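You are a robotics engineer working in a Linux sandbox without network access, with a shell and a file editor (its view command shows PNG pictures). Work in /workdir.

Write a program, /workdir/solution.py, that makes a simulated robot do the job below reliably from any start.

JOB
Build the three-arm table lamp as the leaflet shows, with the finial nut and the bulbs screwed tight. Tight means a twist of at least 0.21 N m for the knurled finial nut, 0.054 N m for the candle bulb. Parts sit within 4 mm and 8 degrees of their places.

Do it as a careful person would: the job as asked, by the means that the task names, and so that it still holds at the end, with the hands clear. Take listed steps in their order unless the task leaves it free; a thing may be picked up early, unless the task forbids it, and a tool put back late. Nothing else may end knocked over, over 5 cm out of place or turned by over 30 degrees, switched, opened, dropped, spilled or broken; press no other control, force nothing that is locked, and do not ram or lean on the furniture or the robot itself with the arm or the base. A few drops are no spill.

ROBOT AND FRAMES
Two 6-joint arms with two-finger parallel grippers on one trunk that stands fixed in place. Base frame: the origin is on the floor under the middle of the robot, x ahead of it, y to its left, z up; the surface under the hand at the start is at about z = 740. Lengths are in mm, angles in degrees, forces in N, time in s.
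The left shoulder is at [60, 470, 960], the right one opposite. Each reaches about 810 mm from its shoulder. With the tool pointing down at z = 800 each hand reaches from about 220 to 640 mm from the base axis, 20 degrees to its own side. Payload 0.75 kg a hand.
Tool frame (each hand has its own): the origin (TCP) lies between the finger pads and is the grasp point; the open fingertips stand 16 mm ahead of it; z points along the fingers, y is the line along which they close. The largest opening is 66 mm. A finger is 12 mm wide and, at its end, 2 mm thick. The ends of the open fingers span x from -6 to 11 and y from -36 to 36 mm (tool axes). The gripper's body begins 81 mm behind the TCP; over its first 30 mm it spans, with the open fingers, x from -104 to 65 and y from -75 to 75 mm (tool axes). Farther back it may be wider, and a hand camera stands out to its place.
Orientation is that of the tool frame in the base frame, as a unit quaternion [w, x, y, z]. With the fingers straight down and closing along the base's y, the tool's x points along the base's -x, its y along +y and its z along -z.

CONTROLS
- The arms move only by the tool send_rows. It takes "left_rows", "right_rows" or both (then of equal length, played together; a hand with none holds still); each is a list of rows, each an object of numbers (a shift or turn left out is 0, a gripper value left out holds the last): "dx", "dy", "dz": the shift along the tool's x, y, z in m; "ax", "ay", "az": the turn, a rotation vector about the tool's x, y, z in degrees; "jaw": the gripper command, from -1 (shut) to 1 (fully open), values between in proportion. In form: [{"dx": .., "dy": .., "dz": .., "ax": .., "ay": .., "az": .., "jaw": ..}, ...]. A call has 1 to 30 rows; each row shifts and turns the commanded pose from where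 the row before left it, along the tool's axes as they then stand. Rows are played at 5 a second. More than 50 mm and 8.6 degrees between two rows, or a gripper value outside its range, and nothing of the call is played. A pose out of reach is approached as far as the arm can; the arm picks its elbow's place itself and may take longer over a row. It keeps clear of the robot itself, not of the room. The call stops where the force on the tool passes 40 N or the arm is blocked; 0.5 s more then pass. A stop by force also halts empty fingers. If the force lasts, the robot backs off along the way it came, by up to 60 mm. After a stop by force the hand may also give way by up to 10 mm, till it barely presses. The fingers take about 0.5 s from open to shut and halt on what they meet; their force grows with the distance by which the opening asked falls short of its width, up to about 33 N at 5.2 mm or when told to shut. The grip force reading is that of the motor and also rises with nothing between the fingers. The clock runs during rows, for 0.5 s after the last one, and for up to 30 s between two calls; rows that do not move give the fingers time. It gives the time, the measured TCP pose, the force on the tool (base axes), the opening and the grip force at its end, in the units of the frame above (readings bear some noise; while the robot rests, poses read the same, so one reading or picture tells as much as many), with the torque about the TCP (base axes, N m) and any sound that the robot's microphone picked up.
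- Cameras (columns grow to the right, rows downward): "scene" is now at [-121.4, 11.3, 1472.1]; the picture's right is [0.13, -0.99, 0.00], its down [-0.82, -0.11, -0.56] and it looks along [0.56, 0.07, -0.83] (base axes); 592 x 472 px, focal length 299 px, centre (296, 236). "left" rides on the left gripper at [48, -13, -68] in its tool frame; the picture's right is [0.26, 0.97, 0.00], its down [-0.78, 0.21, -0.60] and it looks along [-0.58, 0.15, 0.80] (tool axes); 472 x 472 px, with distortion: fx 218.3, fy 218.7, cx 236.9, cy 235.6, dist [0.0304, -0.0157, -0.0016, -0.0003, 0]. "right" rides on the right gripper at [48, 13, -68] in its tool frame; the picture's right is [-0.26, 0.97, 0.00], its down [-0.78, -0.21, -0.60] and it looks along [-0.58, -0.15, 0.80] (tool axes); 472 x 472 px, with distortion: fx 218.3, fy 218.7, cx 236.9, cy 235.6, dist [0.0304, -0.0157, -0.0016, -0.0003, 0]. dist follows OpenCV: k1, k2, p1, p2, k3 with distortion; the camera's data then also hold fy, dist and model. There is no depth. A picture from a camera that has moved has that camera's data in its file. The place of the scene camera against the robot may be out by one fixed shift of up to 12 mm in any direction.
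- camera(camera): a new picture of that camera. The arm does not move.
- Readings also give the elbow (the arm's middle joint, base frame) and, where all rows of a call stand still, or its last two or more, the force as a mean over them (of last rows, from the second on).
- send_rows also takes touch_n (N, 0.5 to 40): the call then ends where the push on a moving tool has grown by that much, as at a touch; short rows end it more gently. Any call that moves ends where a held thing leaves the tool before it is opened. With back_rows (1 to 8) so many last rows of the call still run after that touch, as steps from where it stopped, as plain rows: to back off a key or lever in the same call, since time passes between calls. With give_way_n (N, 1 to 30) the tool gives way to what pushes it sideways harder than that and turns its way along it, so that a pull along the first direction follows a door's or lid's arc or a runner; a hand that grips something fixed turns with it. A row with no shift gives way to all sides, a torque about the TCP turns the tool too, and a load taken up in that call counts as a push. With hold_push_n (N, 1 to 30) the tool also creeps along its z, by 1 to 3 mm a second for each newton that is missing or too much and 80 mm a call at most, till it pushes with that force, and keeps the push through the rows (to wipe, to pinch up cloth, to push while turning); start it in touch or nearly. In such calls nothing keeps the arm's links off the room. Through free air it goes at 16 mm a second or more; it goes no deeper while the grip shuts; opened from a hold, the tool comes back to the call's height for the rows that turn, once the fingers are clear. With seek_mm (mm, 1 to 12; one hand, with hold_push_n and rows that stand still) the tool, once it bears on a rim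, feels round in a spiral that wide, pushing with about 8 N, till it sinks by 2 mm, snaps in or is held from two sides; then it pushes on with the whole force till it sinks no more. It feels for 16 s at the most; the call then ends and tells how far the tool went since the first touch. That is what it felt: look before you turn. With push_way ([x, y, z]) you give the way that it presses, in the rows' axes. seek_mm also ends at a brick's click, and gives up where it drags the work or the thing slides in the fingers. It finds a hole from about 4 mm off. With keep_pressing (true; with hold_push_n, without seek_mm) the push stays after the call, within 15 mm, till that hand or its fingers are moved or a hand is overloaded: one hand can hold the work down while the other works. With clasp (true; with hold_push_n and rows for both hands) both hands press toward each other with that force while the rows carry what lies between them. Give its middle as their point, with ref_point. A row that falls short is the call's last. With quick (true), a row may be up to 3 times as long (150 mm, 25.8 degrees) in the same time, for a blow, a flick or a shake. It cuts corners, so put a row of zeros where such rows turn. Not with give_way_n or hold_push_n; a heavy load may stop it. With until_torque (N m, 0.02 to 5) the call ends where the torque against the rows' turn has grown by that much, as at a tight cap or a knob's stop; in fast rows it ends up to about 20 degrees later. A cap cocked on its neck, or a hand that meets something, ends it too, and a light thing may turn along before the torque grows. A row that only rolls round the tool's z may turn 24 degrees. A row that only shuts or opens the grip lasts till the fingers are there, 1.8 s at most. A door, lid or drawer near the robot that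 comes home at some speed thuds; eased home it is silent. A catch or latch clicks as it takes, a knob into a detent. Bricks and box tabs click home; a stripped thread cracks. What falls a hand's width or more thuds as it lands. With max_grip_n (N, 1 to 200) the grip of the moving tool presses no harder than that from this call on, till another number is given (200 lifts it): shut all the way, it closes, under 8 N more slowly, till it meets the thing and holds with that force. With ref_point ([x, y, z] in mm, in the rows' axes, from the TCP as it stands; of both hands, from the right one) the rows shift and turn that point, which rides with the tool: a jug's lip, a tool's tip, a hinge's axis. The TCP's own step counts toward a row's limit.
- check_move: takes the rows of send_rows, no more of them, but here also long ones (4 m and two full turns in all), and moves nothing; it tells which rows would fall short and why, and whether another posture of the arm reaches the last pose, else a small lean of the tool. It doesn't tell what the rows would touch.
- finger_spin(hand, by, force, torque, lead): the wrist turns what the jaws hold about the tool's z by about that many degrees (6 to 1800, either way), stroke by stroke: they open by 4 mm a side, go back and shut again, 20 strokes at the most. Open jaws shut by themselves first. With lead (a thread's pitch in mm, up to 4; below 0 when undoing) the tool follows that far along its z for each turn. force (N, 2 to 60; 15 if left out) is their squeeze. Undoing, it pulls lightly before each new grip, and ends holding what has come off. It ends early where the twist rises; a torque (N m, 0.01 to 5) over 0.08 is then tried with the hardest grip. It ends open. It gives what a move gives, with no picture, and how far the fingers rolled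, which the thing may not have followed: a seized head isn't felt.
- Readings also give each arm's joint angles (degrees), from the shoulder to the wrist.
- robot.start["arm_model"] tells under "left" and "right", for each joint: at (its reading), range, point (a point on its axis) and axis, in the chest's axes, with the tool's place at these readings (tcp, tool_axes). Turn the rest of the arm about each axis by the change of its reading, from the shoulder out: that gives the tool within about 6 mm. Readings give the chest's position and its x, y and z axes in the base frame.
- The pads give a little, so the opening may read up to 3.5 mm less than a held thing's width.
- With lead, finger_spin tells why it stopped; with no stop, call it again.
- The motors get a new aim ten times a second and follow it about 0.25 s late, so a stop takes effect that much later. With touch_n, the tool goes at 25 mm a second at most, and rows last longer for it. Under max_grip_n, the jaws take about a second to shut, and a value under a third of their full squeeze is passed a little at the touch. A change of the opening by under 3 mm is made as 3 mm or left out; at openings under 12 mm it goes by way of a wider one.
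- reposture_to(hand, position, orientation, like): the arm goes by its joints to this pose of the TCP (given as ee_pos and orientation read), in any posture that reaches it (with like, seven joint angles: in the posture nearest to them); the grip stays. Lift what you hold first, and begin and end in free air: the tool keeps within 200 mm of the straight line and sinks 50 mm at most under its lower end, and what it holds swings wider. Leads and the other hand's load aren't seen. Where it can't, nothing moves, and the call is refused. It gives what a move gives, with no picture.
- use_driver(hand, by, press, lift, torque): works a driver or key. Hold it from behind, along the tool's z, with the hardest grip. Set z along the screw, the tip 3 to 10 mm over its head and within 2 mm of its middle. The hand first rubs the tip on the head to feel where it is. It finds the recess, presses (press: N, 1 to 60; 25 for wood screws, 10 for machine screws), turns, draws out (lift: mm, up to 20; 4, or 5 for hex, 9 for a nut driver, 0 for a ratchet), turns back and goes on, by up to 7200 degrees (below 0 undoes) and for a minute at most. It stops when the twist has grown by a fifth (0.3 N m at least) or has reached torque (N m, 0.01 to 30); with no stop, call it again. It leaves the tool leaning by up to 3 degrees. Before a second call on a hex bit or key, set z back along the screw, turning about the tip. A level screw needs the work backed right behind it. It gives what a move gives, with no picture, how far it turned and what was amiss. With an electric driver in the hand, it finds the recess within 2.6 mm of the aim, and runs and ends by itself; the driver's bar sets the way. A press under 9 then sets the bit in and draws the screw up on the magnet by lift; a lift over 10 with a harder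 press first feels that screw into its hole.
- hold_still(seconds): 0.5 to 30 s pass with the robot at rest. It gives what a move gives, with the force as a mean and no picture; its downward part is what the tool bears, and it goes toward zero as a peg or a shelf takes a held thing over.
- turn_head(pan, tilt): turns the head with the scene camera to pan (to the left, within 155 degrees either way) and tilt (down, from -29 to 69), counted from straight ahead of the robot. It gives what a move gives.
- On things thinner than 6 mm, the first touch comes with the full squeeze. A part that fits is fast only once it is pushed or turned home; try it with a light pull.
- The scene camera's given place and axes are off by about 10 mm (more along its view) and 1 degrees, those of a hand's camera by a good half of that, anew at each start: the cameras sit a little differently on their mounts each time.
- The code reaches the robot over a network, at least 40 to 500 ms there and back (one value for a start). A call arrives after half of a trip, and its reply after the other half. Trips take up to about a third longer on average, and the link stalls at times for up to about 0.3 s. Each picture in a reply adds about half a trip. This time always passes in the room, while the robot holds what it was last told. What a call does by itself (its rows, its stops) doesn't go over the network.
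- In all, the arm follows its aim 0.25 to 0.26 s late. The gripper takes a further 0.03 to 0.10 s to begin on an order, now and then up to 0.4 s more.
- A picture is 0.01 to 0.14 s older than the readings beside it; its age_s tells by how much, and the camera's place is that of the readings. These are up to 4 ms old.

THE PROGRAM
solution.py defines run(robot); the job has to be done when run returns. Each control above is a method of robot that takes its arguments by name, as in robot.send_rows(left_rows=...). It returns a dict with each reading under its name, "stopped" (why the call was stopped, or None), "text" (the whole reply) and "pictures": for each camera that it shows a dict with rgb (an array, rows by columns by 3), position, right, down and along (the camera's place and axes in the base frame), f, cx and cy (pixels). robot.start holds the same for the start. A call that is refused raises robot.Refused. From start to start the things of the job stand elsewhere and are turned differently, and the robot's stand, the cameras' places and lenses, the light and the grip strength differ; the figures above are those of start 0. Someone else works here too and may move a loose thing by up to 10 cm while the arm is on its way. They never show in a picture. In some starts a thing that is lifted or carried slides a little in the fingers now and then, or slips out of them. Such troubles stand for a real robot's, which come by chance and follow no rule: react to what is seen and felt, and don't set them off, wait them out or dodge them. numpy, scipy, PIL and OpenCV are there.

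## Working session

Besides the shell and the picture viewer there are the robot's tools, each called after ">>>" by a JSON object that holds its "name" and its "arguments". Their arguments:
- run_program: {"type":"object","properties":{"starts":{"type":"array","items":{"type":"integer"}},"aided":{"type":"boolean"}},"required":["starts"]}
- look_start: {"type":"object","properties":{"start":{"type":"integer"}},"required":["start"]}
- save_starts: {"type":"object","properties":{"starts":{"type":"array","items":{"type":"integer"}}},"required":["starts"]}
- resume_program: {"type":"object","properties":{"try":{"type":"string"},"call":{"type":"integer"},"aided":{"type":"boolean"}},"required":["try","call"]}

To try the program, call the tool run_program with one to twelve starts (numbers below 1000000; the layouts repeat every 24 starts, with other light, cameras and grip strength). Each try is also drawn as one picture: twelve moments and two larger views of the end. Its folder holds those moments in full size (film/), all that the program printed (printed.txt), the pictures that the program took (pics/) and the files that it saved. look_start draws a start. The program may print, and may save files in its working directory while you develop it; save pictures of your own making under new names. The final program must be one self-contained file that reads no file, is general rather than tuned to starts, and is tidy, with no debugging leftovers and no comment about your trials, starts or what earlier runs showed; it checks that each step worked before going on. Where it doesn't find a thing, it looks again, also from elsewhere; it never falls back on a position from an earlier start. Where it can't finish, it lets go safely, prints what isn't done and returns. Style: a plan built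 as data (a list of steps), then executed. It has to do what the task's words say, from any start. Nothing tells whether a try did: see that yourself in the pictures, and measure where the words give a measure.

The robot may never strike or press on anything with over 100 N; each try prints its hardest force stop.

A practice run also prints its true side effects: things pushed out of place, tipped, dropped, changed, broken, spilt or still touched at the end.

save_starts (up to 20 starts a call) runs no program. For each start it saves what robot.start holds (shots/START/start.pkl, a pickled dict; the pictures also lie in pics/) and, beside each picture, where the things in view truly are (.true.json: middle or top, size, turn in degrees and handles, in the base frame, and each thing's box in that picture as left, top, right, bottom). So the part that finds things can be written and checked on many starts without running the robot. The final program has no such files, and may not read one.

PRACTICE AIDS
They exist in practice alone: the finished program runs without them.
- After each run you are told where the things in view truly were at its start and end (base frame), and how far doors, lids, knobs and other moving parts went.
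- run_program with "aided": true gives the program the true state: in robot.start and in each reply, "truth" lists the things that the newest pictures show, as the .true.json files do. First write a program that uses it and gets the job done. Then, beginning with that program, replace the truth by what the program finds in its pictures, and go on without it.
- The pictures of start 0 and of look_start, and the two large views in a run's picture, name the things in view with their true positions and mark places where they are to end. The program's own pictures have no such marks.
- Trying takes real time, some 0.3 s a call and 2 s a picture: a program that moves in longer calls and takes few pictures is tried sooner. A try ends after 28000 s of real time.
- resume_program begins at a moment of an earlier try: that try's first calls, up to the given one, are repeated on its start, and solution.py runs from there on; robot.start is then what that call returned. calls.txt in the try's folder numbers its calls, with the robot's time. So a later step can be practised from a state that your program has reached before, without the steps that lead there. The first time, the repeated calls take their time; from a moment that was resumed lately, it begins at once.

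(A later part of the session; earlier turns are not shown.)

```bash
cd /workdir/dev; cat src/30_view* src/35_calibrate* src/40_fit*
```

```text
# ------------------------------------------------------------------ pictures

class View:
    """A picture from a hand's camera, with the arm's readings at that moment."""

    def __init__(self, arm, picture, joints, opening):
        self.arm, self.joints, self.opening = arm, joints, opening
        self.rgb = np.ascontiguousarray(picture["rgb"], np.uint8)
        self.focal = np.array([picture["f"], picture.get("fy", picture["f"])], float)
        self.centre = np.array([picture["cx"], picture["cy"]], float) - 0.5
        self.distortion = np.array(picture.get("dist", np.zeros(5)), float)
        self.size = np.array(self.rgb.shape[1::-1])
        self.place()

    def place(self):
        self.tool = self.arm.tool(self.joints)
        self.camera = self.arm.camera(self.joints, self.arm.errors)
        self.eye, self.fingers = self.camera[:3, 3], None

    def pixels(self, points):
        """Where points of the room lie in the picture; far outside if they are behind the camera."""
        local = (points - self.eye) @ self.camera[:3, :3]
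        x, y = np.moveaxis(local[..., :2] / np.maximum(local[..., 2:], 1e-3), -1, 0)
        k1, k2, p1, p2, _ = self.distortion
        r2 = np.minimum(x * x + y * y, 2.5)
        scale = 1 + k1 * r2 + k2 * r2 * r2
        bent = np.stack([x * scale + 2 * p1 * x * y + p2 * (r2 + 2 * x * x),
                         y * scale + 2 * p2 * x * y + p1 * (r2 + 2 * y * y)], -1)
        return np.where((local[..., 2:] > 5) & (r2[..., None] < 2.5), bent * self.focal + self.centre, -1e3)

    def slopes(self, pixels):
        """The lines of sight through pixels, as x and y per unit of depth in the camera's frame."""
        matrix = np.array([[self.focal[0], 0, self.centre[0]], [0, self.focal[1], self.centre[1]], [0, 0, 1]])
        return cv2.undistortPoints(np.asarray(pixels, float).reshape(-1, 1, 2), matrix, self.distortion)[:, 0]

    def rays(self, pixels):
        slopes = self.slopes(pixels)
        return unit(np.c_[slopes, np.ones(len(slopes))] @ self.camera[:3, :3].T)

    def hand_distance(self):
        """For every fourth pixel, how far away the hand's own fingers are; infinite where they don't show."""
        if self.fingers is None:
            grid = np.stack(np.meshgrid(*[np.arange(0, size + 3, 4) for size in self.size]), -1)
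            rays = self.rays(grid) @ self.tool[:3, :3]
            eye, nearest = carried(inverse(self.tool), self.eye), np.full(len(rays), np.inf)
            for side, (normals, offsets) in itertools.product((1, -1), FINGER_WALLS):
                mirror = np.array([1, side, 1])
                room = offsets + 0.9 - normals @ (eye * mirror - [0, self.opening / 2, 0])
                speed = (rays * mirror) @ normals.T + 1e-12
                first, last = np.where(speed < 0, room / speed, 0).max(1), np.where(speed > 0, room / speed, 1e3).min(1)
                nearest = np.where(first < last, np.minimum(nearest, first), nearest)
            self.fingers = cv2.erode(nearest.reshape(grid.shape[:2]).astype(np.float32), np.ones((2, 2)), anchor=(0, 0))
        return self.fingers

    def shows(self, pixels, distance=np.inf):
        """Whether something at these pixels, so far away, is in the picture and not behind a finger."""
        inside = ((pixels > 2) & (pixels < self.size - 3)).all(-1)
        cell = np.where(inside[..., None], pixels // 4, 0).astype(int)
        return inside & (self.hand_distance()[cell[..., 1], cell[..., 0]] >= distance)

    def colours(self, pixels):
        """Red, green and blue at a table of pixels."""
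        return cv2.remap(self.rgb, pixels.astype(np.float32), None, cv2.INTER_LINEAR) * self.arm.balance


def ramp(value, zero, one):
    return np.clip((value - zero) / (one - zero), 0, 1)


def stuff_map(rgb):
    """For each colour in a table, how well it fits each kind of stuff."""
    hue, saturation, value = np.moveaxis(cv2.cvtColor(rgb / np.float32(255), cv2.COLOR_RGB2HSV), -1, 0)
    red = (hue + 180) % 360 - 180
    yellow = ramp(hue, 28, 36) * ramp(hue, 80, 66)
    fits = np.zeros((STUFFS,) + hue.shape, np.float32)
    fits[FELT] = ramp(hue, 75, 95) * ramp(hue, 170, 158) * ramp(saturation, 0.07, 0.13)
    fits[BRASS] = yellow * np.maximum(ramp(saturation + (hue - 42) * 0.022, 0.56, 0.7), ramp(value, 0.85, 0.95))
    fits[BRASS] = np.maximum(fits[BRASS], 0.8 * ramp(value, 0.82, 0.92) * ramp(hue, 150, 100))
    fits[BLUE] = ramp(hue, 186, 194) * ramp(hue, 240, 225) * ramp(saturation, 0.15, 0.3)
    fits[PINK] = ramp(red, -50, -35) * ramp(red, 22, 12) * ramp(saturation, 0.08, 0.16) * ramp(value, 0.08, 0.15)
    fits[CLOTH] = ramp(hue, 158, 168) * ramp(hue, 315, 300) * ramp(saturation, 0.15, 0.28)
    fits[WHITE] = ramp(saturation, 0.42, 0.3) * ramp(value, 0.15, 0.28) * np.prod(1 - fits[[FELT, PINK, CLOTH]], 0)
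    fits[BLACK] = np.maximum(ramp(value, 0.33, 0.2) * ramp(saturation * value, 0.07, 0.04), ramp(value, 0.2, 0.12))
    fits[STEEL] = ramp(saturation, 0.45, 0.3) * (1 - 0.7 * fits[FELT])
    fits[WOOD] = ramp(hue, 20, 26) * ramp(hue, 48, 42) * ramp(saturation, 0.25, 0.35) * ramp(saturation, 0.85, 0.72)
    return fits

# ------------------------------------------------------------------ calibration

def find_tracks(views):
    """Spots that show in several pictures: rows of (picture, spot, slope x, slope y)."""
    sift, spots = cv2.SIFT_create(700, contrastThreshold=0.01), []
    for view in views:
        own = [other.rgb.max(2) for other in views if other.arm is view.arm]
        fingers = cv2.dilate((np.median(own, 0) < 55).astype(np.uint8), np.ones((11, 11), np.uint8))
        keys, marks = sift.detectAndCompute(cv2.cvtColor(view.rgb, cv2.COLOR_RGB2GRAY), 1 - fingers)
        spots.append((view.slopes(np.array([key.pt for key in keys]) - 0.25), unit(np.sqrt(marks)).astype(np.float32)))
    parent = {}

    def root(item):
        while parent.setdefault(item, item) != item:
            item = parent[item]
        return item

    for i, j in itertools.combinations(range(len(views)), 2):
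        likeness = spots[i][1] @ spots[j][1].T
        best, second = np.argsort(-likeness, 1)[:, :2].T
        own = np.arange(len(best))
        clear = (1 - likeness[own, best] < 0.6 * (1 - likeness[own, second])) & (likeness.argmax(0)[best] == own)
        own, best = own[clear], best[clear]
        if len(own) < 12:
            continue
        _, agree = cv2.findEssentialMat(spots[i][0][own], spots[j][0][best], np.eye(3), cv2.RANSAC, 0.99,
                                        0.8 / views[i].focal[0], 40)
        if agree is not None and agree.sum() >= max(11, len(own) / 3):
            for a, b in np.c_[own, best][agree[:, 0] > 0]:
                parent[root((i, a))] = root((j, b))
    groups = {}
    for item in list(parent):
        groups.setdefault(root(item), []).append(item)
    tracks = [group for group in groups.values() if 3 <= len(group) == len({i for i, _ in group})]
    return np.array([(i, number, *spots[i][0][k]) for number, track in enumerate(tracks) for i, k in track])


def summed(index, values, count):
    total = np.zeros((count,) + values.shape[1:])
    np.add.at(total, index, values)
    return total


WOBBLE = np.array([0.1, 0.1, 0.1, 0.02, 0.02, 0.02])     # how far a single picture's pose may be off besides


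def calibrate(arms, views):
    """Finds the arms' errors from a set of overlapping pictures.  Returns the spots' places in the room."""
    tracks = find_tracks(views)
    shot, spot, seen = tracks[:, 0].astype(int), tracks[:, 1].astype(int), tracks[:, 2:]
    count, size, spots = len(views), len(Arm.SPREAD), spot.max() + 1
    spread = np.r_[np.tile(Arm.SPREAD, len(arms)), np.tile(WOBBLE, count)]
    unknown = np.zeros(len(spread))
    points = None
    for round_ in range(22):
        cameras, chain = np.zeros((count, 4, 4)), np.zeros((count, 6, len(unknown)))
        for i, view in enumerate(views):
            own, wobble = arms.index(view.arm) * size, len(arms) * size + 6 * i
            tried = unknown[own:own + size] + 0.01 * np.vstack([np.zeros(size), np.eye(size)])
            poses = view.arm.camera(view.joints, tried)
            chain[i, :, own:own + size] = to_step(inverse(poses[0]) @ poses[1:]).T / 0.01
            chain[i, :, wobble:wobble + 6] = np.eye(6)
            cameras[i] = poses[0] @ from_step(unknown[wobble:wobble + 6])
        turns, eyes = cameras[shot, :3, :3], cameras[shot, :3, 3]
        if points is None or round_ in (4, 8):
            rays = unit(np.einsum("nij,nj->ni", turns, np.c_[seen, np.ones(len(seen))]))
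            across = np.eye(3) - rays[:, :, None] * rays[:, None]
            normal = summed(spot, across, spots) + 1e-6 * np.eye(3)
            points = np.linalg.solve(normal, summed(spot, across @ eyes[..., None], spots))[..., 0]
            usable = (np.linalg.eigvalsh(normal)[:, 0] > 0.01)[spot]
        local = np.einsum("nji,nj->ni", turns, points[spot] - eyes)
        depth = np.maximum(local[:, 2:], 30)
        miss = (local[:, :2] / depth - seen) * views[0].focal[0]
        tolerance = max(0.35, 10 * 0.7 ** round_)
        weight = usable * (local[:, 2] > 30) / (1 + (length(miss) / tolerance) ** 2) / tolerance ** 2
        by_local = np.concatenate([np.tile(np.eye(2), (len(miss), 1, 1)), -(local[:, :2] / depth)[..., None]], 2)
        by_local *= (views[0].focal[0] / depth)[..., None]
        by_pose = np.concatenate([-by_local, np.radians(np.cross(by_local, local[:, None]))], 2)
        by_point = by_local @ turns.transpose(0, 2, 1)
        pose_t, point_t = (part.transpose(0, 2, 1) * weight[:, None, None] for part in (by_pose, by_point))
        loose = np.linalg.inv(summed(spot, point_t @ by_point, spots) + 1e-6 * np.eye(3))
        pull = summed(spot, point_t @ miss[..., None], spots)
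        link = np.zeros((spots, count, 6, 3))
        link[spot, shot] = pose_t @ by_point
        link = link.reshape(spots, -1, 3)
        eased = link @ loose
        stiffness = -np.tensordot(eased, link, ([0, 2], [0, 2]))
        for i, block in enumerate(summed(shot, pose_t @ by_pose, count)):
            stiffness[6 * i:6 * i + 6, 6 * i:6 * i + 6] += block
        slope = summed(shot, pose_t @ miss[..., None], count).ravel() - (eased @ pull).sum(0)[:, 0]
        chain = chain.reshape(6 * count, -1)
        information = chain.T @ stiffness @ chain + np.diag(spread ** -2.0)
        change = -np.linalg.solve(information, chain.T @ slope + unknown / spread ** 2)
        unknown += change
        points -= (loose @ (pull + ((chain @ change) @ link)[..., None]))[..., 0]
    for k, arm in enumerate(arms):
        arm.errors = unknown[k * size:(k + 1) * size]
    for view in views:
        view.place()
    return points[np.bincount(spot[usable & (length(miss) < 1)], minlength=spots) >= 3]


def balance_colours(arm, views):
    """Takes out the camera's colour cast, by the green of the mat."""
    pixels = np.vstack([view.rgb[::4, ::4] for view in views if view.arm is arm])
    hue, saturation, value = np.moveaxis(cv2.cvtColor(pixels, cv2.COLOR_RGB2HSV), -1, 0)
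    green = np.median(pixels[(hue > 40) & (hue < 80) & (saturation > 35) & (value > 60)], 0)
    arm.balance = (np.array([0.83, 1, 0.82]) * 120 / green).astype(np.float32)


def levelling(points, heights, tolerances):
    """The motion that brings most of the points to their heights; each tolerance leaves out more of the rest."""
    middle = points.mean(0)
    terms, plane = np.c_[np.ones(len(points)), (points - middle)[:, :2]], np.zeros(3)
    for tolerance in tolerances:
        weighted = terms.T / (1 + ((heights - points[:, Z] - terms @ plane) / tolerance) ** 2) ** 2
        plane = np.linalg.solve(weighted @ terms + np.diag([0, 1e3, 1e3]), weighted @ (heights - points[:, Z]))
    return shift(middle) @ from_step([0, 0, plane[0], *np.degrees([plane[2], -plane[1]]), 0]) @ shift(-middle)


# ------------------------------------------------------------------ measuring parts in pictures

@dataclass
class Lines:
    """Points on the lines of some parts that should show in one view."""
    view: View
    points: np.ndarray
    normals: np.ndarray     # across the lines, in the picture
    stuff: np.ndarray       # before and beyond each line


def hidden(eye, points, shape, pose):
    """Which of the points a shape hides from the eye."""
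    ways, to_middle = points - eye, carried(pose, shape.middle) - eye
    behind = length(np.cross(unit(ways), to_middle)) < shape.reach
    if behind.any():
        back = inverse(pose)
        behind[behind] = shape.meets(carried(back, eye), carried(back, points[behind]))[1] < length(ways[behind]) - 1
    return behind


def sight(view, placed, others, spacing=2.5):
    """The lines that a view should show of the placed shapes, which the others may hide."""
    found = []
    for shape, pose in placed:
        eye = carried(inverse(pose), view.eye)
        points, across, stuff = shape.edges(eye, spacing * max(length(eye - shape.middle) / view.focal[0], 1))
        found.append((carried(pose, points), across @ pose[:3, :3].T, stuff, np.full(len(points), len(found))))
    points, across, stuff, owner = map(np.concatenate, zip(*found))
    pixels = view.pixels(points)
    along = unit(view.pixels(points + 0.5 * np.cross(across, unit(points - view.eye))) - pixels)
    normals = along[:, ::-1] * [1, -1]
    normals *= np.sign(np.sum(normals * (view.pixels(points + 0.5 * across) - pixels), 1))[:, None]
    shown = view.shows(pixels, length(points - view.eye))
    for k, (shape, pose) in enumerate([*placed, *others]):
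        at_risk = shown & (owner != k)
        shown[at_risk] = ~hidden(view.eye, points[at_risk], shape, pose)
    return Lines(view, points[shown], normals[shown], stuff[shown])


def find_edges(lines, pixels, reach):
    """Searches across each line: the offsets of the edges met, in pixels, and how well each fits the line."""
    offsets = np.arange(-reach - 2.0, reach + 2.1, 0.5)
    across = pixels[:, None] + offsets[:, None] * lines.normals[:, None]
    along = lines.normals[:, None, ::-1] * [1, -1]
    strips = [lines.view.colours(across + side * along) for side in (-1, 0, 1)]
    middle = sum(strips) / 3
    rise = length(middle[:, 5:-3] - middle[:, 3:-5])
    sideways = length(strips[2] - strips[0])[:, 4:-4] / 2
    before, at, after = rise[:, :-2], rise[:, 1:-1], rise[:, 2:]
    peak = (at > before) & (at >= after)
    places = offsets[5:-5] + 0.25 * np.where(peak, (after - before) / np.maximum(2 * at - before - after, 1e-6), 0)
    worth = peak * ramp(at, 2, 9) * ramp(sideways[:, 1:-1] / (at + 1e-6), 0.9, 0.45) * (0.75 + 0.25 * ramp(at, 9, 40))
    fits = stuff_map(middle)
    for side, (own, far) in enumerate([(slice(2, -8), slice(8, -2)), (slice(8, -2), slice(2, -8))]):
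        stuff, border = lines.stuff[:, side], lines.stuff[:, :1] != lines.stuff[:, 1:]
        match = fits[stuff, np.arange(len(pixels))]
        worth *= np.where(stuff[:, None] == NOTHING, 1, np.where(
            border, (0.3 + 0.7 * match[:, own]) * (1 - 0.5 * match[:, far]), 0.7 + 0.3 * match[:, own]))
    return places, worth


@dataclass
class Fit:
    step: np.ndarray        # from where the parts were thought to be to where they are seen, along the given axes
    motion: np.ndarray      # the same in the room
    support: float          # the share of their lines that were met by fitting edges


SWELL, SHAKE = 0.45, 0.3     # how far outlines may seem swollen, in pixels, and earlier pictures be out of place, in mm


def fit(parts, views, axes, spread, others=(), reaches=(5, 2.5, 1.2), leap=np.zeros(6)):
    """Moves parts as one till their lines lie on edges in the pictures, the last picture above all.

    They may be off by `spread` along and about the `axes`, after a first leap.
    `reaches` tells how far, in pixels, each round searches.
    """
    spread = np.r_[np.maximum(spread, 1e-3), SWELL, [SHAKE] * (3 * len(views) - 3), [1e-3] * 3]
    prior = np.r_[leap, np.zeros(len(spread) - 6)]
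    unknown, back, nudges = prior.copy(), inverse(axes), 0.05 * np.vstack([np.zeros(6), np.eye(6)])
    others, sighted = [(part.shape, part.pose) for part in others], None
    for reach in reaches:
        motion = axes @ from_step(unknown[:6]) @ back
        if sighted is None or length(to_step(back @ inverse(sighted) @ motion @ axes)) > 2.5:
            sighted, placed = motion, [(part.shape, motion @ part.pose) for part in parts]
            seen = [(7 + 3 * k, sight(view, placed, others)) for k, view in enumerate(views)]
        found = []
        for k, lines in seen:
            if len(lines.points) > 3:
                nudged = axes @ shift(unknown[k:k + 3]) @ from_step(unknown[:6] + nudges) @ back
                pixels = lines.view.pixels(carried(nudged @ inverse(sighted), lines.points))
                slopes = np.zeros((len(lines.points), len(spread)))
                slopes[:, :6] = np.sum((pixels[1:] - pixels[0]) * lines.normals, -1).T / 0.05
                slopes[:, 6], slopes[:, k:k + 3] = (lines.stuff == NOTHING) @ [-1, 1], slopes[:, :3]
                edges = find_edges(lines, pixels[0] + unknown[6] * slopes[:, 6:7] * lines.normals, reach + 1.5)
                found.append((slopes, *edges, np.where(np.diff(lines.stuff), 1, 0.4)))
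        if not found:
            return Fit(np.zeros(6), np.eye(4), 0.0)
        slopes, places, worth, weights = map(np.vstack, zip(*found))
        change = np.zeros(len(spread))
        for width in np.geomspace(reach, max(0.45, reach / 3.5), 6):
            miss = places - (slopes @ change)[:, None]
            pull = worth * np.exp(-0.5 * (miss / width) ** 2)
            pull /= (pull.sum(1, keepdims=True) + 0.25) * (2.4 * width) ** 2
            information = slopes.T @ (slopes * pull.sum(1, keepdims=True)) + np.diag(spread ** -2.0)
            change += np.linalg.solve(information, slopes.T @ (pull * miss).sum(1) - (unknown + change - prior) / spread ** 2)
        unknown += change
    met = (worth * np.exp(-0.5 * ((places - (slopes @ change)[:, None]) / 0.8) ** 2)).max(1)
    support = np.average(met, weights=weights[:, 0]) * ramp(len(met), 10, 40)
    return Fit(unknown[:6], axes @ from_step(unknown[:6]) @ back, support)


class Tracing:
    """The edges that one picture showed of a held part.  It stands in for the part when later pictures are fitted."""

    def __init__(self, part, view, others):
        self.part, self.shape, self.middle, self.reach = part, self, part.shape.middle, part.shape.reach
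        lines = sight(view, [(part.shape, part.pose)], [(other.shape, other.pose) for other in others], 1.2)
        pixels = view.pixels(lines.points)
        places, worth = find_edges(lines, pixels, 2.5)
        worth = worth * np.exp(-0.5 * (places / 1.2) ** 2)
        pixels = pixels + np.take_along_axis(places, worth.argmax(1)[:, None], 1) * lines.normals
        rays, back, plain = view.rays(pixels), inverse(part.pose), worth.max(1) > 0.3
        points = carried(back, view.eye + rays * length(lines.points - view.eye)[:, None])
        across = unit(view.rays(pixels + lines.normals) - rays) @ back[:3, :3].T
        self.lines = points[plain], across[plain], np.full((plain.sum(), 2), NOTHING)
        self.support = 1.0
        self.support = max(self.kept(view), 0.05)

    @property
    def pose(self):
        return self.part.pose

    def edges(self, eye, spacing):
        return self.lines

    def kept(self, view):
        """The share of the edges that a picture shows in the same place."""
        return fit([self], [view], self.pose, np.full(6, 0.1), reaches=[1.2]).support / self.support


def leaps_along(*spans):
    """Leaps on a grid; each span is one of the six ways to move, and the amounts to try."""
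    ways, amounts = zip(*spans)
    return np.array(list(itertools.product(*amounts))) @ np.eye(6)[list(ways)]


def best_fit(parts, views, axes, spread, others, leaps, enough):
    """Fits the parts where they should be, and also after each of the leaps if that isn't borne out well enough."""
    best = fit(parts, views, axes, spread, others, (7, 4, 2, 1.2))
    if best.support < enough:
        tried = [fit(parts, views[-1:], axes, 1.5 * np.array(spread), others, (9, 4, 2), leap) for leap in leaps]
        other = fit(parts, views, axes, spread, others, (4, 2, 1.2), max(tried, key=lambda found: found.support).step)
        if other.support > best.support + 0.05:
            return other
    return best
```

```bash
cd /workdir/dev; cat src/42_find* src/45_room* src/50_hand*
```

```text
# ------------------------------------------------------------------ finding things

def looks(views, points):
    """How much each place of a table of points looks like each stuff, over the pictures that show it."""
    total, weights = np.zeros((STUFFS,) + points.shape[:-1], np.float32), np.full(points.shape[:-1], 0.05, np.float32)
    for view in views:
        pixels = view.pixels(points)
        weight = view.shows(pixels) * np.minimum(300 / length(points - view.eye), 2).astype(np.float32) ** 3
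        rows = np.flatnonzero(weight.any(1))
        if len(rows):
            total[:, rows] += weight[rows] * stuff_map(view.colours(pixels[rows]))
            weights += weight
    return total / weights


def grid_over(low, high, step, height=0.0):
    x, y = np.meshgrid(*[np.arange(low[k], high[k], step) for k in (X, Y)], indexing="ij")
    return np.stack([x, y, np.full(x.shape, height)], -1)


class Mat:
    """The felt board that lies on the table."""

    BORDER = 8.0

    def __init__(self, views):
        grid = grid_over(*WORK_SPACE, 4, MAT_TOP)
        patches, _ = ndimage.label(ndimage.binary_opening(looks(views, grid)[FELT] > 0.45))
        felt = grid[patches == np.bincount(patches[patches > 0]).argmax()]
        middle, size, turn = cv2.minAreaRect(felt[:, :2].astype(np.float32))
        self.frame, self.half = inverse(shift(*middle, 0) @ spin(Z, turn)), np.array(size) / 2 + 2 + self.BORDER

    def depth(self, points):
        """How far inside its edge the points lie."""
        return (self.half - np.abs(points @ self.frame[:2, :3].T + self.frame[:2, 3])).min(-1)

    def floor(self, points):
        return np.where(self.depth(points) > 0, MAT_TOP, TABLE_TOP)

    def afloat(self, part):
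        """How far a loose part is above what it should rest on."""
        return part.pose[Z, 3] - RACK_TOP if part.kind == "arm" else (part.skin[:, Z] - self.floor(part.skin)).min()


class Volume:
    """The colours of the space over a patch of the table."""

    STEP, LAYERS = 5.0, 20

    def __init__(self, views, mat, low, high):
        self.views, self.mat, self.ground = views, mat, grid_over(low, high, self.STEP)
        self.ground[..., Z] = ndimage.uniform_filter(mat.floor(self.ground), 7)
        self.heights = (np.arange(self.LAYERS) + 0.5) * self.STEP
        self.looks = np.stack([looks(views, self.ground + UP * height) for height in self.heights], 1)

    def likeness(self, shape, pose):
        """How well the shape, at this pose over each place of the ground, agrees with the colours."""
        size = int(shape.reach / self.STEP) + 4
        kernels = np.zeros((STUFFS, self.LAYERS, 2 * size + 1, 2 * size + 1), np.float32)
        for body in shape.bodies:
            cells = np.round(carried(pose, body.skin(2.5)) / self.STEP + [size, size, -0.5]).astype(int)
            cells = cells[(cells[:, Z] >= 0) & (cells[:, Z] < self.LAYERS)]
            np.add.at(kernels[body.stuff], (cells[:, Z], cells[:, X], cells[:, Y]), float(body.stuff != NOTHING))
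        kernels /= kernels.sum()
        shadow = ndimage.binary_dilation(ndimage.binary_fill_holes(kernels.any((0, 1))))
        round_it = kernels.any((0, 2, 3))[:, None, None] & ndimage.binary_dilation(shadow, iterations=2) & ~shadow
        kernels[shape.stuff] -= 0.9 * round_it / round_it.sum()
        return sum(cv2.filter2D(self.looks[stuff, layer], -1, kernels[stuff, layer])
                   for stuff, layer in np.argwhere(kernels.any((2, 3))))

    def guesses(self, kind, tilt, free):
        """For each likely place of a part that rests at this tilt, the poses worth trying."""
        shape = SHAPES[kind]
        poses = spin(Z, np.arange(0, 360, 15)) @ spin(Y, tilt) @ shift(-shape.middle)
        poses[:, Z, 3] -= carried(poses[0], shape.skin)[:, Z].min()
        if kind == "arm":
            poses[:, Z, 3] = RACK_TOP - MAT_TOP
        upright = tilt % 180 == 0 and kind != "arm"
        likeness = np.array([self.likeness(shape, pose) for pose in (poses[:1] if upright else poses)])
        best = likeness.max(0)
        peaks = np.argwhere((best == ndimage.maximum_filter(best, 7)) & (best > 0.1) & free)
        others = [0, 2, 4, 6] if kind == "hub" else [0] if upright or kind == "arm" else range(0, 24, 3)
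        for i, j in sorted(peaks, key=lambda peak: -best[tuple(peak)])[:12 if upright else COUNTS[kind] + 3]:
            yield [Part(kind, shift(self.ground[i, j]) @ poses[(likeness[:, i, j].argmax() + k) % 24]) for k in others]

    def find(self, kinds, known, taken, rounds):
        """Looks for parts of the listed kinds, away from the known parts and from points that are taken."""
        found = []
        for round_ in rounds:
            missing = Counter(kinds) - Counter(part.kind for part in found)
            there, tried = known + found, []
            solid = cKDTree(np.vstack([taken] + [part.skin[::3] for part in there]))
            free = np.isinf(solid.query(self.ground + 12 * UP, distance_upper_bound=5)[0])
            for kind, tilt in [(kind, tilt) for kind in missing for tilt in round_.get(kind, ())]:
                for poses in self.guesses(kind, tilt, free):
                    poses = [guess for guess in poses if not any(guess.overlaps(other) for other in there)]
                    if poses:
                        part = max(poses, key=lambda guess: self.settle(guess, there, 4, (9, 5, 2.5)))
                        tried.append((self.settle(part, there, 7, (4, 2, 1.2)) - 0.02 * (tilt > 0), part))
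            for support, part in sorted(tried, key=lambda pair: -pair[0]):
                part.support = support
                if support > 0.3 and missing[part.kind] and not any(part.overlaps(other) for other in found):
                    missing[part.kind] -= 1
                    found.append(part)
        return found

    def cloths(self, parts):
        """Points on the low heaps of cloth beside the mat."""
        heaps = ndimage.binary_opening((self.looks[CLOTH, 2] > 0.7) & (self.mat.depth(self.ground) < 0), iterations=2)
        points = (self.ground + UP * np.minimum(ndimage.distance_transform_edt(heaps) * 4, 45)[..., None])[heaps]
        return points[cKDTree(np.vstack([part.skin for part in parts])).query(points)[0] > 15]

    def settle(self, part, others, count, reaches):
        """Fits a part whose place is roughly known; returns how well the pictures bear it out."""
        found = fit([part], nearest_views(self.views, part.middle, count), shift(part.middle), loose_spread(part), others, reaches)
        part.move(found.motion)
        return found.support * ramp(abs(self.mat.afloat(part)), 14, 4)


FINDING = [dict(foot=[0], arm=[0], bead=[0]),
           dict(stem=[0], hub=[0], cover=[0], nut=[0], pan=[0], sleeve=[0], bulb=[72, 100], shade=[0, 88]), RESTS]


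def leaflet_points(views, spots):
    """The upright leaflet as a sheet of points, from the spots printed on it."""
    spots = spots[(spots[:, Z] > MAT_TOP + 15) & (spots[:, X] > 400) & (spots[:, X] < 1000) & (np.abs(spots[:, Y]) < 450)]
    trios = spots[np.random.default_rng(0).integers(len(spots), size=(300, 3))]
    normals = unit(np.cross(trios[:, 1] - trios[:, 0], trios[:, 2] - trios[:, 0]) + 1e-6)
    agree = np.abs(np.einsum("nkd,nd->nk", spots - trios[:, :1], normals)) < 3
    printed = spots[agree[(agree.sum(1) * (np.abs(normals[:, Z]) < 0.6)).argmax()]]
    middle = printed.mean(0)
    normal = np.linalg.svd(printed - middle, full_matrices=False)[2][2]
    across = unit(np.cross(UP, normal))
    axes = np.array([across, np.cross(normal, across)])
    sheet = grid_over([-450, -400], [450, ((printed - middle) @ axes[1]).max() + 45], 5)[..., :2] @ axes + middle
    sheet = sheet[:, sheet[:, :, Z].mean(0) > MAT_TOP]
    strips, _ = ndimage.label(np.median(looks(views, sheet[:, 2:12])[WHITE], 1) > 0.8)
    paper = np.flatnonzero(np.isin(strips, np.flatnonzero(np.bincount(strips)[1:] > 8) + 1))
    return sheet[paper.min():paper.max() + 1].reshape(-1, 3)


def nearest_views(views, point, count):
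    shown = [view for view in views if view.shows(view.pixels(point), length(point - view.eye))]
    return sorted(shown, key=lambda view: length(view.eye - point))[:count]


def loose_spread(part):
    """How far a loose part may be from a rough guess."""
    standing = abs(part.pose[Z, Z]) > 0.9
    tilt = 1 if part.kind == "arm" else 0 if standing and part.kind != "shade" else 7
    return np.array([5, 5, 2.5, tilt, tilt, 12])


# ------------------------------------------------------------------ keeping clear of things

def corners_of(low, high):
    return np.array(list(itertools.product(*zip(low, high))), float)


# The hand behind its fingers, as boxes in the tool frame: rail, body, camera and the housing opposite it.
HAND_BOXES = np.array([[(-30, -75, -112), (30, 75, -80)], [(-36, -33, -200), (36, 33, -80)],
                       [(30, -28, -92), (65, 28, -63)], [(-115, -26, -150), (-36, 26, -80)]], float)
HAND_CORNERS = np.vstack([corners_of(*box) for box in HAND_BOXES])
FINGER_CORNERS = np.vstack([corners_of((x0, y0, z), (x1, y1, z)) for z, x0, x1, y0, y1 in FINGER])
FINGER_PLANES = np.unique(ConvexHull(FINGER_CORNERS).equations.round(4), axis=0).astype(np.float32)
BODY_ALLOWANCE, LINK_RADIUS = 2.0, 45.0


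def hand_gap(local, opening):
    """How far points of the tool frame are from the hand, at least."""
    local = local.astype(np.float32)
    mirrored = np.stack([local[..., X], np.abs(local[..., Y]) - opening / 2, local[..., Z]])
    gap = (np.tensordot(FINGER_PLANES[:, :3], mirrored, 1).T + FINGER_PLANES[:, 3]).T.max(0)
    for low, high in HAND_BOXES.astype(np.float32):
        beyond = [np.maximum(low[k] - local[..., k], local[..., k] - high[k]) for k in range(3)]
        gap = np.minimum(gap, np.maximum.reduce(beyond) - BODY_ALLOWANCE)
    return gap


def hand_corners(opening):
    finger = FINGER_CORNERS + [0, opening / 2, 0]
    return np.vstack([finger, finger * [1, -1, 1], HAND_CORNERS + [0, 0, BODY_ALLOWANCE]])


class Obstacles:
    """Points that a hand has to keep away from, sorted into cells."""

    CELL, FAR = 14.0, 30.0

    def __init__(self, points, headroom):
        self.headroom, self.tree = headroom, cKDTree(points)
        cells = np.floor(points / self.CELL).astype(int)
        keys = (cells - cells.min(0)) @ [1, 1000, 1000000]
        order = np.argsort(keys, kind="stable")
        _, first, counts = np.unique(keys[order], return_index=True, return_counts=True)
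        self.centres = (cells[order[first]] + 0.5) * self.CELL
        self.members = points[order[first[:, None] + (np.arange(28) / 28 * counts[:, None]).astype(int)]]

    def gap(self, arm, joints, opening, load=None, enough=FAR):
        """The smallest gap at each of these postures, up to what is enough.  The load is points in the tool frame."""
        _, elbow, wrist, tool = (arm.stand(arm.errors) @ link for link in arm.links(joints + arm.errors[:6]))
        corners = carried(tool, hand_corners(opening))
        gaps = np.minimum(self.headroom(corners).min(1), enough)
        reach = enough + self.CELL * 0.87
        near = np.flatnonzero(((self.centres > corners.min((0, 1)) - reach) & (self.centres < corners.max((0, 1)) + reach)).all(1))
        back = inverse(tool)
        posture, cell = np.nonzero(hand_gap(carried(back, self.centres[near]), opening) < reach)
        if len(cell):
            np.minimum.at(gaps, posture, hand_gap(carried(back[posture], self.members[near[cell]]), opening).min(1))
        forearm = np.linspace(elbow[:, :3, 3], wrist[:, :3, 3], 8, axis=1)
        gaps = np.minimum(gaps, self.tree.query(forearm, distance_upper_bound=enough + LINK_RADIUS)[0].min(1) - LINK_RADIUS)
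        if load is not None:
            points = carried(tool, load)
            gaps = np.minimum(gaps, self.headroom(points).min(1))
            gaps = np.minimum(gaps, self.tree.query(points, distance_upper_bound=enough)[0].min(1) - 2)
        return gaps


def effort(joints, others):
    """About how far, in mm, the hand sweeps between two postures."""
    return length((joints - others) * [8, 8, 6, 2.5, 3.5, 1.5])


def stops_between(arm, ends):
    """Postures that a way between two others might go through: above each end, nearer the shoulder, and high up."""
    poses = arm.tool(ends)
    inward = unit((arm.shoulder - poses[:, :3, 3]) * [1, 1, 0])
    stops = [arm.joints_for(shift(inward * back + UP * lift) @ poses)
             for lift, back in itertools.product((0, 35, 80, 140, 200), (0, 50, 120, 200)) if lift or back]
    for step in np.random.default_rng(0).normal([0, 0, 90, 0, 0, 0], [45, 45, 35, 15, 15, 10], (25, 6)):
        stops.append(arm.joints_for(shift(poses[:, :3, 3]) @ from_step(step) @ shift(-poses[:, :3, 3]) @ poses))
    for turn, stretch in itertools.product(np.linspace(*np.sort(ends[:, 0]) + [-12, 12], 5), (-25, -5, 15)):
        stops.append([[turn, stretch, 85 - stretch, *ends[:, 3:].mean(0)], [turn, stretch, 85 - stretch, 0, 80, 0]])
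    stops = np.vstack(stops)
    return stops[~np.isnan(stops).any(1)]


def plan_route(arm, start, goal, gap_at, margin=16.0):
    """The corners of a way between two postures on which `gap_at` stays above the margin, or else a smaller one."""
    nodes, known = np.array([start, goal]), {}
    at_ends = np.maximum(gap_at(nodes), -3)

    def free(i, j):
        if (i, j) not in known:
            span = effort(nodes[i], nodes[j])
            along = np.linspace(0, span, int(span / 18) + 3)[1:-1]
            needed = np.full(len(along), margin)
            for end, index, distance in ((0, i, along), (1, j, span - along)):
                if index == end:
                    needed = np.minimum(needed, at_ends[end] - 1.5 + 0.08 * distance)
            way = nodes[i] + np.outer(along / max(span, 1e-6), nodes[j] - nodes[i])
            known[i, j] = i == j or all((gap_at(way[k::3]) >= needed[k::3]).all() for k in range(min(3, len(way))))
        return known[i, j]

    if free(0, 1):
        return nodes[1:]
    stops = stops_between(arm, nodes)
    nodes = np.vstack([nodes, stops[gap_at(stops) >= margin + 3]])
    costs = effort(nodes[2:, None], nodes[2:]) + effort(start, nodes[2:])[:, None] + effort(goal, nodes[2:])
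    for i, j in np.column_stack(np.unravel_index(np.argsort(costs, None), costs.shape)) + 2:
        if len(known) > 300:
            break
        if known.get((j, 1), True) and free(0, i) and free(j, 1) and free(i, j):
            return nodes[[i, j, 1]]
    if margin > 5:
        return plan_route(arm, start, goal, gap_at, margin / 2)
    raise Trouble("there is no free way for the arm")


class Room:
    """What stands on the table."""

    def __init__(self, mat, parts, fixed):
        self.mat, self.parts, self.fixed = mat, parts, fixed

    def headroom(self, points):
        """How far the points are from the table, the mat, the robot's platform and its mast."""
        x, y, z = np.moveaxis(points, -1, 0)
        return np.minimum.reduce([z - self.mat.floor(points), np.maximum(x - 170, z - 860), np.maximum(x - 80, abs(y) - 260)])

    def family(self, part):
        """A part with all that is mounted on it."""
        return [part] + [kin for other in self.parts if other.host is part for kin in self.family(other)]

    def of_kind(self, kind):
        return [part for part in self.parts if part.kind == kind]

    def besides(self, parts):
        return [part for part in self.parts if part not in parts and (part.kind == "foot" or not part.lost)]

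    def points(self, without=()):
        return np.vstack([self.fixed] + [part.skin for part in self.besides(without)])

    def obstacles(self, without=()):
        return Obstacles(self.points(without), self.headroom)


# ------------------------------------------------------------------ moving a hand

FULL_OPENING = 66.0
ROW_GRAIN = np.array([0.1, 0.1, 0.1, 0.01, 0.01, 0.01])     # the robot rounds its rows
JITTER = np.diag([0.07, 0.09, 0.08, 0.1, 0.1, 0.15]) ** 2 + np.outer(*[[0, 0, 0.2, 0, -0.2, 0]] * 2)   # of a stop


class Hand:
    """Drives one arm.  Its joints sag and stick, so each is aimed a little beyond where it should go."""

    def __init__(self, robot, side):
        self.robot, self.side, self.arm = robot, side, Arm(side)
        self.read(robot.start)
        self.aim = self.motors.copy()
        self.trim = np.zeros(6)                      # from the tool's reading to the camera's, which is finer
        self.way = np.zeros(6)                       # the way each joint last went
        self.lag = np.r_[np.zeros(6), np.ones(6)]    # each joint's sag, and its friction over the usual one
        self.doubt = np.diag([0.5] * 6 + [0.25] * 6) ** 2
        self.view = None                             # its camera's newest picture
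        self.load = self.tracing = None              # the part it holds, and how the camera saw it in the fingers
        self.way_out = None                          # where it can back off to from a tight place

    def read(self, reply):
        w, *vector = reply[self.side + "_orientation"]
        T = shift(reply[self.side + "_ee_pos"])
        T[:3, :3] = Rotation.from_quat([*vector, w]).as_matrix()
        self.motors = self.arm.backward(T)
        self.opening = reply[self.side + "_gripper_width"]
        self.twist = np.array(reply[self.side + "_torque"]) @ T[:3, Z]

    @property
    def joints(self):
        return self.motors + self.trim

    @property
    def pose(self):
        return self.arm.tool(self.joints)

    @property
    def camera(self):
        return self.arm.camera(self.joints, self.arm.errors)

    def trailing(self, joints):
        """The matrix that turns `lag` into how far the joints trail their aims.  The shoulder's grows with stretch."""
        stretch = length((self.arm.links(joints)[2][:3, 3] - self.arm.shoulder)[:2])
        return np.c_[np.eye(6), np.diag(self.way * [0.08, 0.0017 * stretch, 0.3, 0.1, 0.15, 0.15])]

    def learn(self):
        """Learns from how far the joints trail at a stop in free air."""
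        trailing = self.trailing(self.joints)
        gain = self.doubt @ trailing.T @ inverse(trailing @ self.doubt @ trailing.T + JITTER)
        self.lag += gain @ np.clip(self.aim - self.motors - trailing @ self.lag, -1.5, 1.5)
        self.doubt -= gain @ trailing @ self.doubt

    def unsettle(self, degrees):
        self.doubt += np.diag([degrees] * 6 + [degrees / 10] * 6) ** 2

    def look(self):
        picture = self.robot.camera(camera=self.side)["pictures"][self.side]
        camera = shift(picture["position"])
        camera[:3, :3] = Rotation.from_matrix(np.array([picture[key] for key in ("right", "down", "along")]).T).as_matrix()
        self.trim = self.arm.backward(camera @ inverse(self.arm.given_mount)) - self.motors
        self.view = View(self.arm, picture, self.joints, self.opening)
        return self.view

    def send(self, aims, opening=None, **options):
        """Plays one row for each set of joint aims, and sets the fingers during the last ones."""
        commands, rows = [self.arm.forward(self.aim)], []
        for pose in self.arm.forward(aims):
            step = np.round(to_step(inverse(commands[-1]) @ pose) / ROW_GRAIN) * ROW_GRAIN
            commands.append(commands[-1] @ from_step(step))
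            rows.append(dict(zip(("dx", "dy", "dz", "ax", "ay", "az"), map(float, [*step[:3] / 1000, *step[3:]]))))
        if opening is not None:
            rows[max(len(rows) - 4, 0)]["jaw"] = float(min(opening / FULL_OPENING * 2 - 1, 1))
        for first in range(0, len(rows), 30):
            try:
                reply = self.robot.send_rows(**{self.side + "_rows": rows[first:first + 30]}, **options)
            except self.robot.Refused as refusal:
                raise Trouble(f"a move was refused: {refusal}") from refusal
            self.read(reply)
            if reply["stopped"]:
                self.aim = self.motors.copy()
                raise Trouble(f"the {self.side} hand was stopped: {reply['stopped']}")
            self.aim = self.arm.backward(commands[:first + 31][-1])

    def follow(self, path, speed=1.0, free=True, opening=None):
        """Goes along a list of joint angles, gently at both ends.  What it misses in free air, it learns from."""
        if np.isnan(path).any():
            raise Trouble(f"the {self.side} hand can't reach there")
        path = np.vstack([self.joints, path])
        poses = self.arm.forward(path)
        steps = to_step(inverse(poses[:-1]) @ poses[1:])
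        cost = np.maximum(length(steps[:, :3]) / 34, length(steps[:, 3:]) / 7) / speed + 1e-6
        reach = np.r_[0, np.cumsum(cost)]
        count = int(reach[-1]) + 4
        pace = np.minimum(1, np.minimum(np.arange(1, count + 1) / 2, np.arange(count, 0, -1) ** 2 / 12))
        marks = np.cumsum(pace) / pace.sum() * reach[-1]
        rows = np.stack([np.interp(marks, reach, column) for column in path.T], 1)
        here, aims = path[0], []
        for row, ahead in zip([path[0], *rows], [rows[2], *rows[1:], rows[-1]]):
            self.way = np.where(np.abs(ahead - here) > 0.015, np.sign(ahead - here), self.way)
            here = np.where((row - here) * self.way > 0, row, here)
            aims.append(here - self.trim + self.trailing(here) @ self.lag)
        self.unsettle(min(0.025 + 0.03 * reach[-1] * speed, 0.4))
        self.send(np.array(aims + aims[-1:]), opening)
        if free:
            self.learn()

    def trace(self, poses, speed=0.4, free=True):
        self.follow(self.arm.joints_for(poses), speed, free)

    def glide(self, T, speed=0.4, free=True):
        """Goes straight to a pose."""
        step = to_step(inverse(self.pose) @ T)
        count = int(max(length(step[:3]) / 5, length(step[3:]) / 2)) + 1
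        self.trace(self.pose @ from_step(np.outer(np.arange(1, count + 1) / count, step)), speed, free)

    def settle(self, T):
        """Goes to a pose close by, and corrects what it misses."""
        for _ in range(3):
            if length((self.pose - T)[:3, 3]) > 1.2:
                self.glide(T, 0.2, free=False)

    def twirl(self, centre, degrees, rise=0.0, speed=0.8, free=False):
        """Turns about the upright line through a point, rising by so much."""
        shares = np.linspace(0, 1, int(abs(degrees) / 4) + 2)[1:]
        self.trace(shift(0, 0, rise * shares) @ turned_about(centre, degrees * shares) @ self.pose, speed, free)

    def swing(self, corners, opening=None):
        """Goes by the joints through a list of postures."""
        legs = [np.linspace(a, b, 20)[1:] for a, b in zip([self.joints, *corners], corners)]
        self.follow(np.vstack(legs), opening=opening)

    def open(self, opening):
        self.unsettle(0.08)
        self.send(np.tile(self.aim, (3, 1)), opening)

    def shut(self, force):
        self.unsettle(0.08)
        self.send(np.tile(self.aim, (3, 1)), 0, max_grip_n=force)
```

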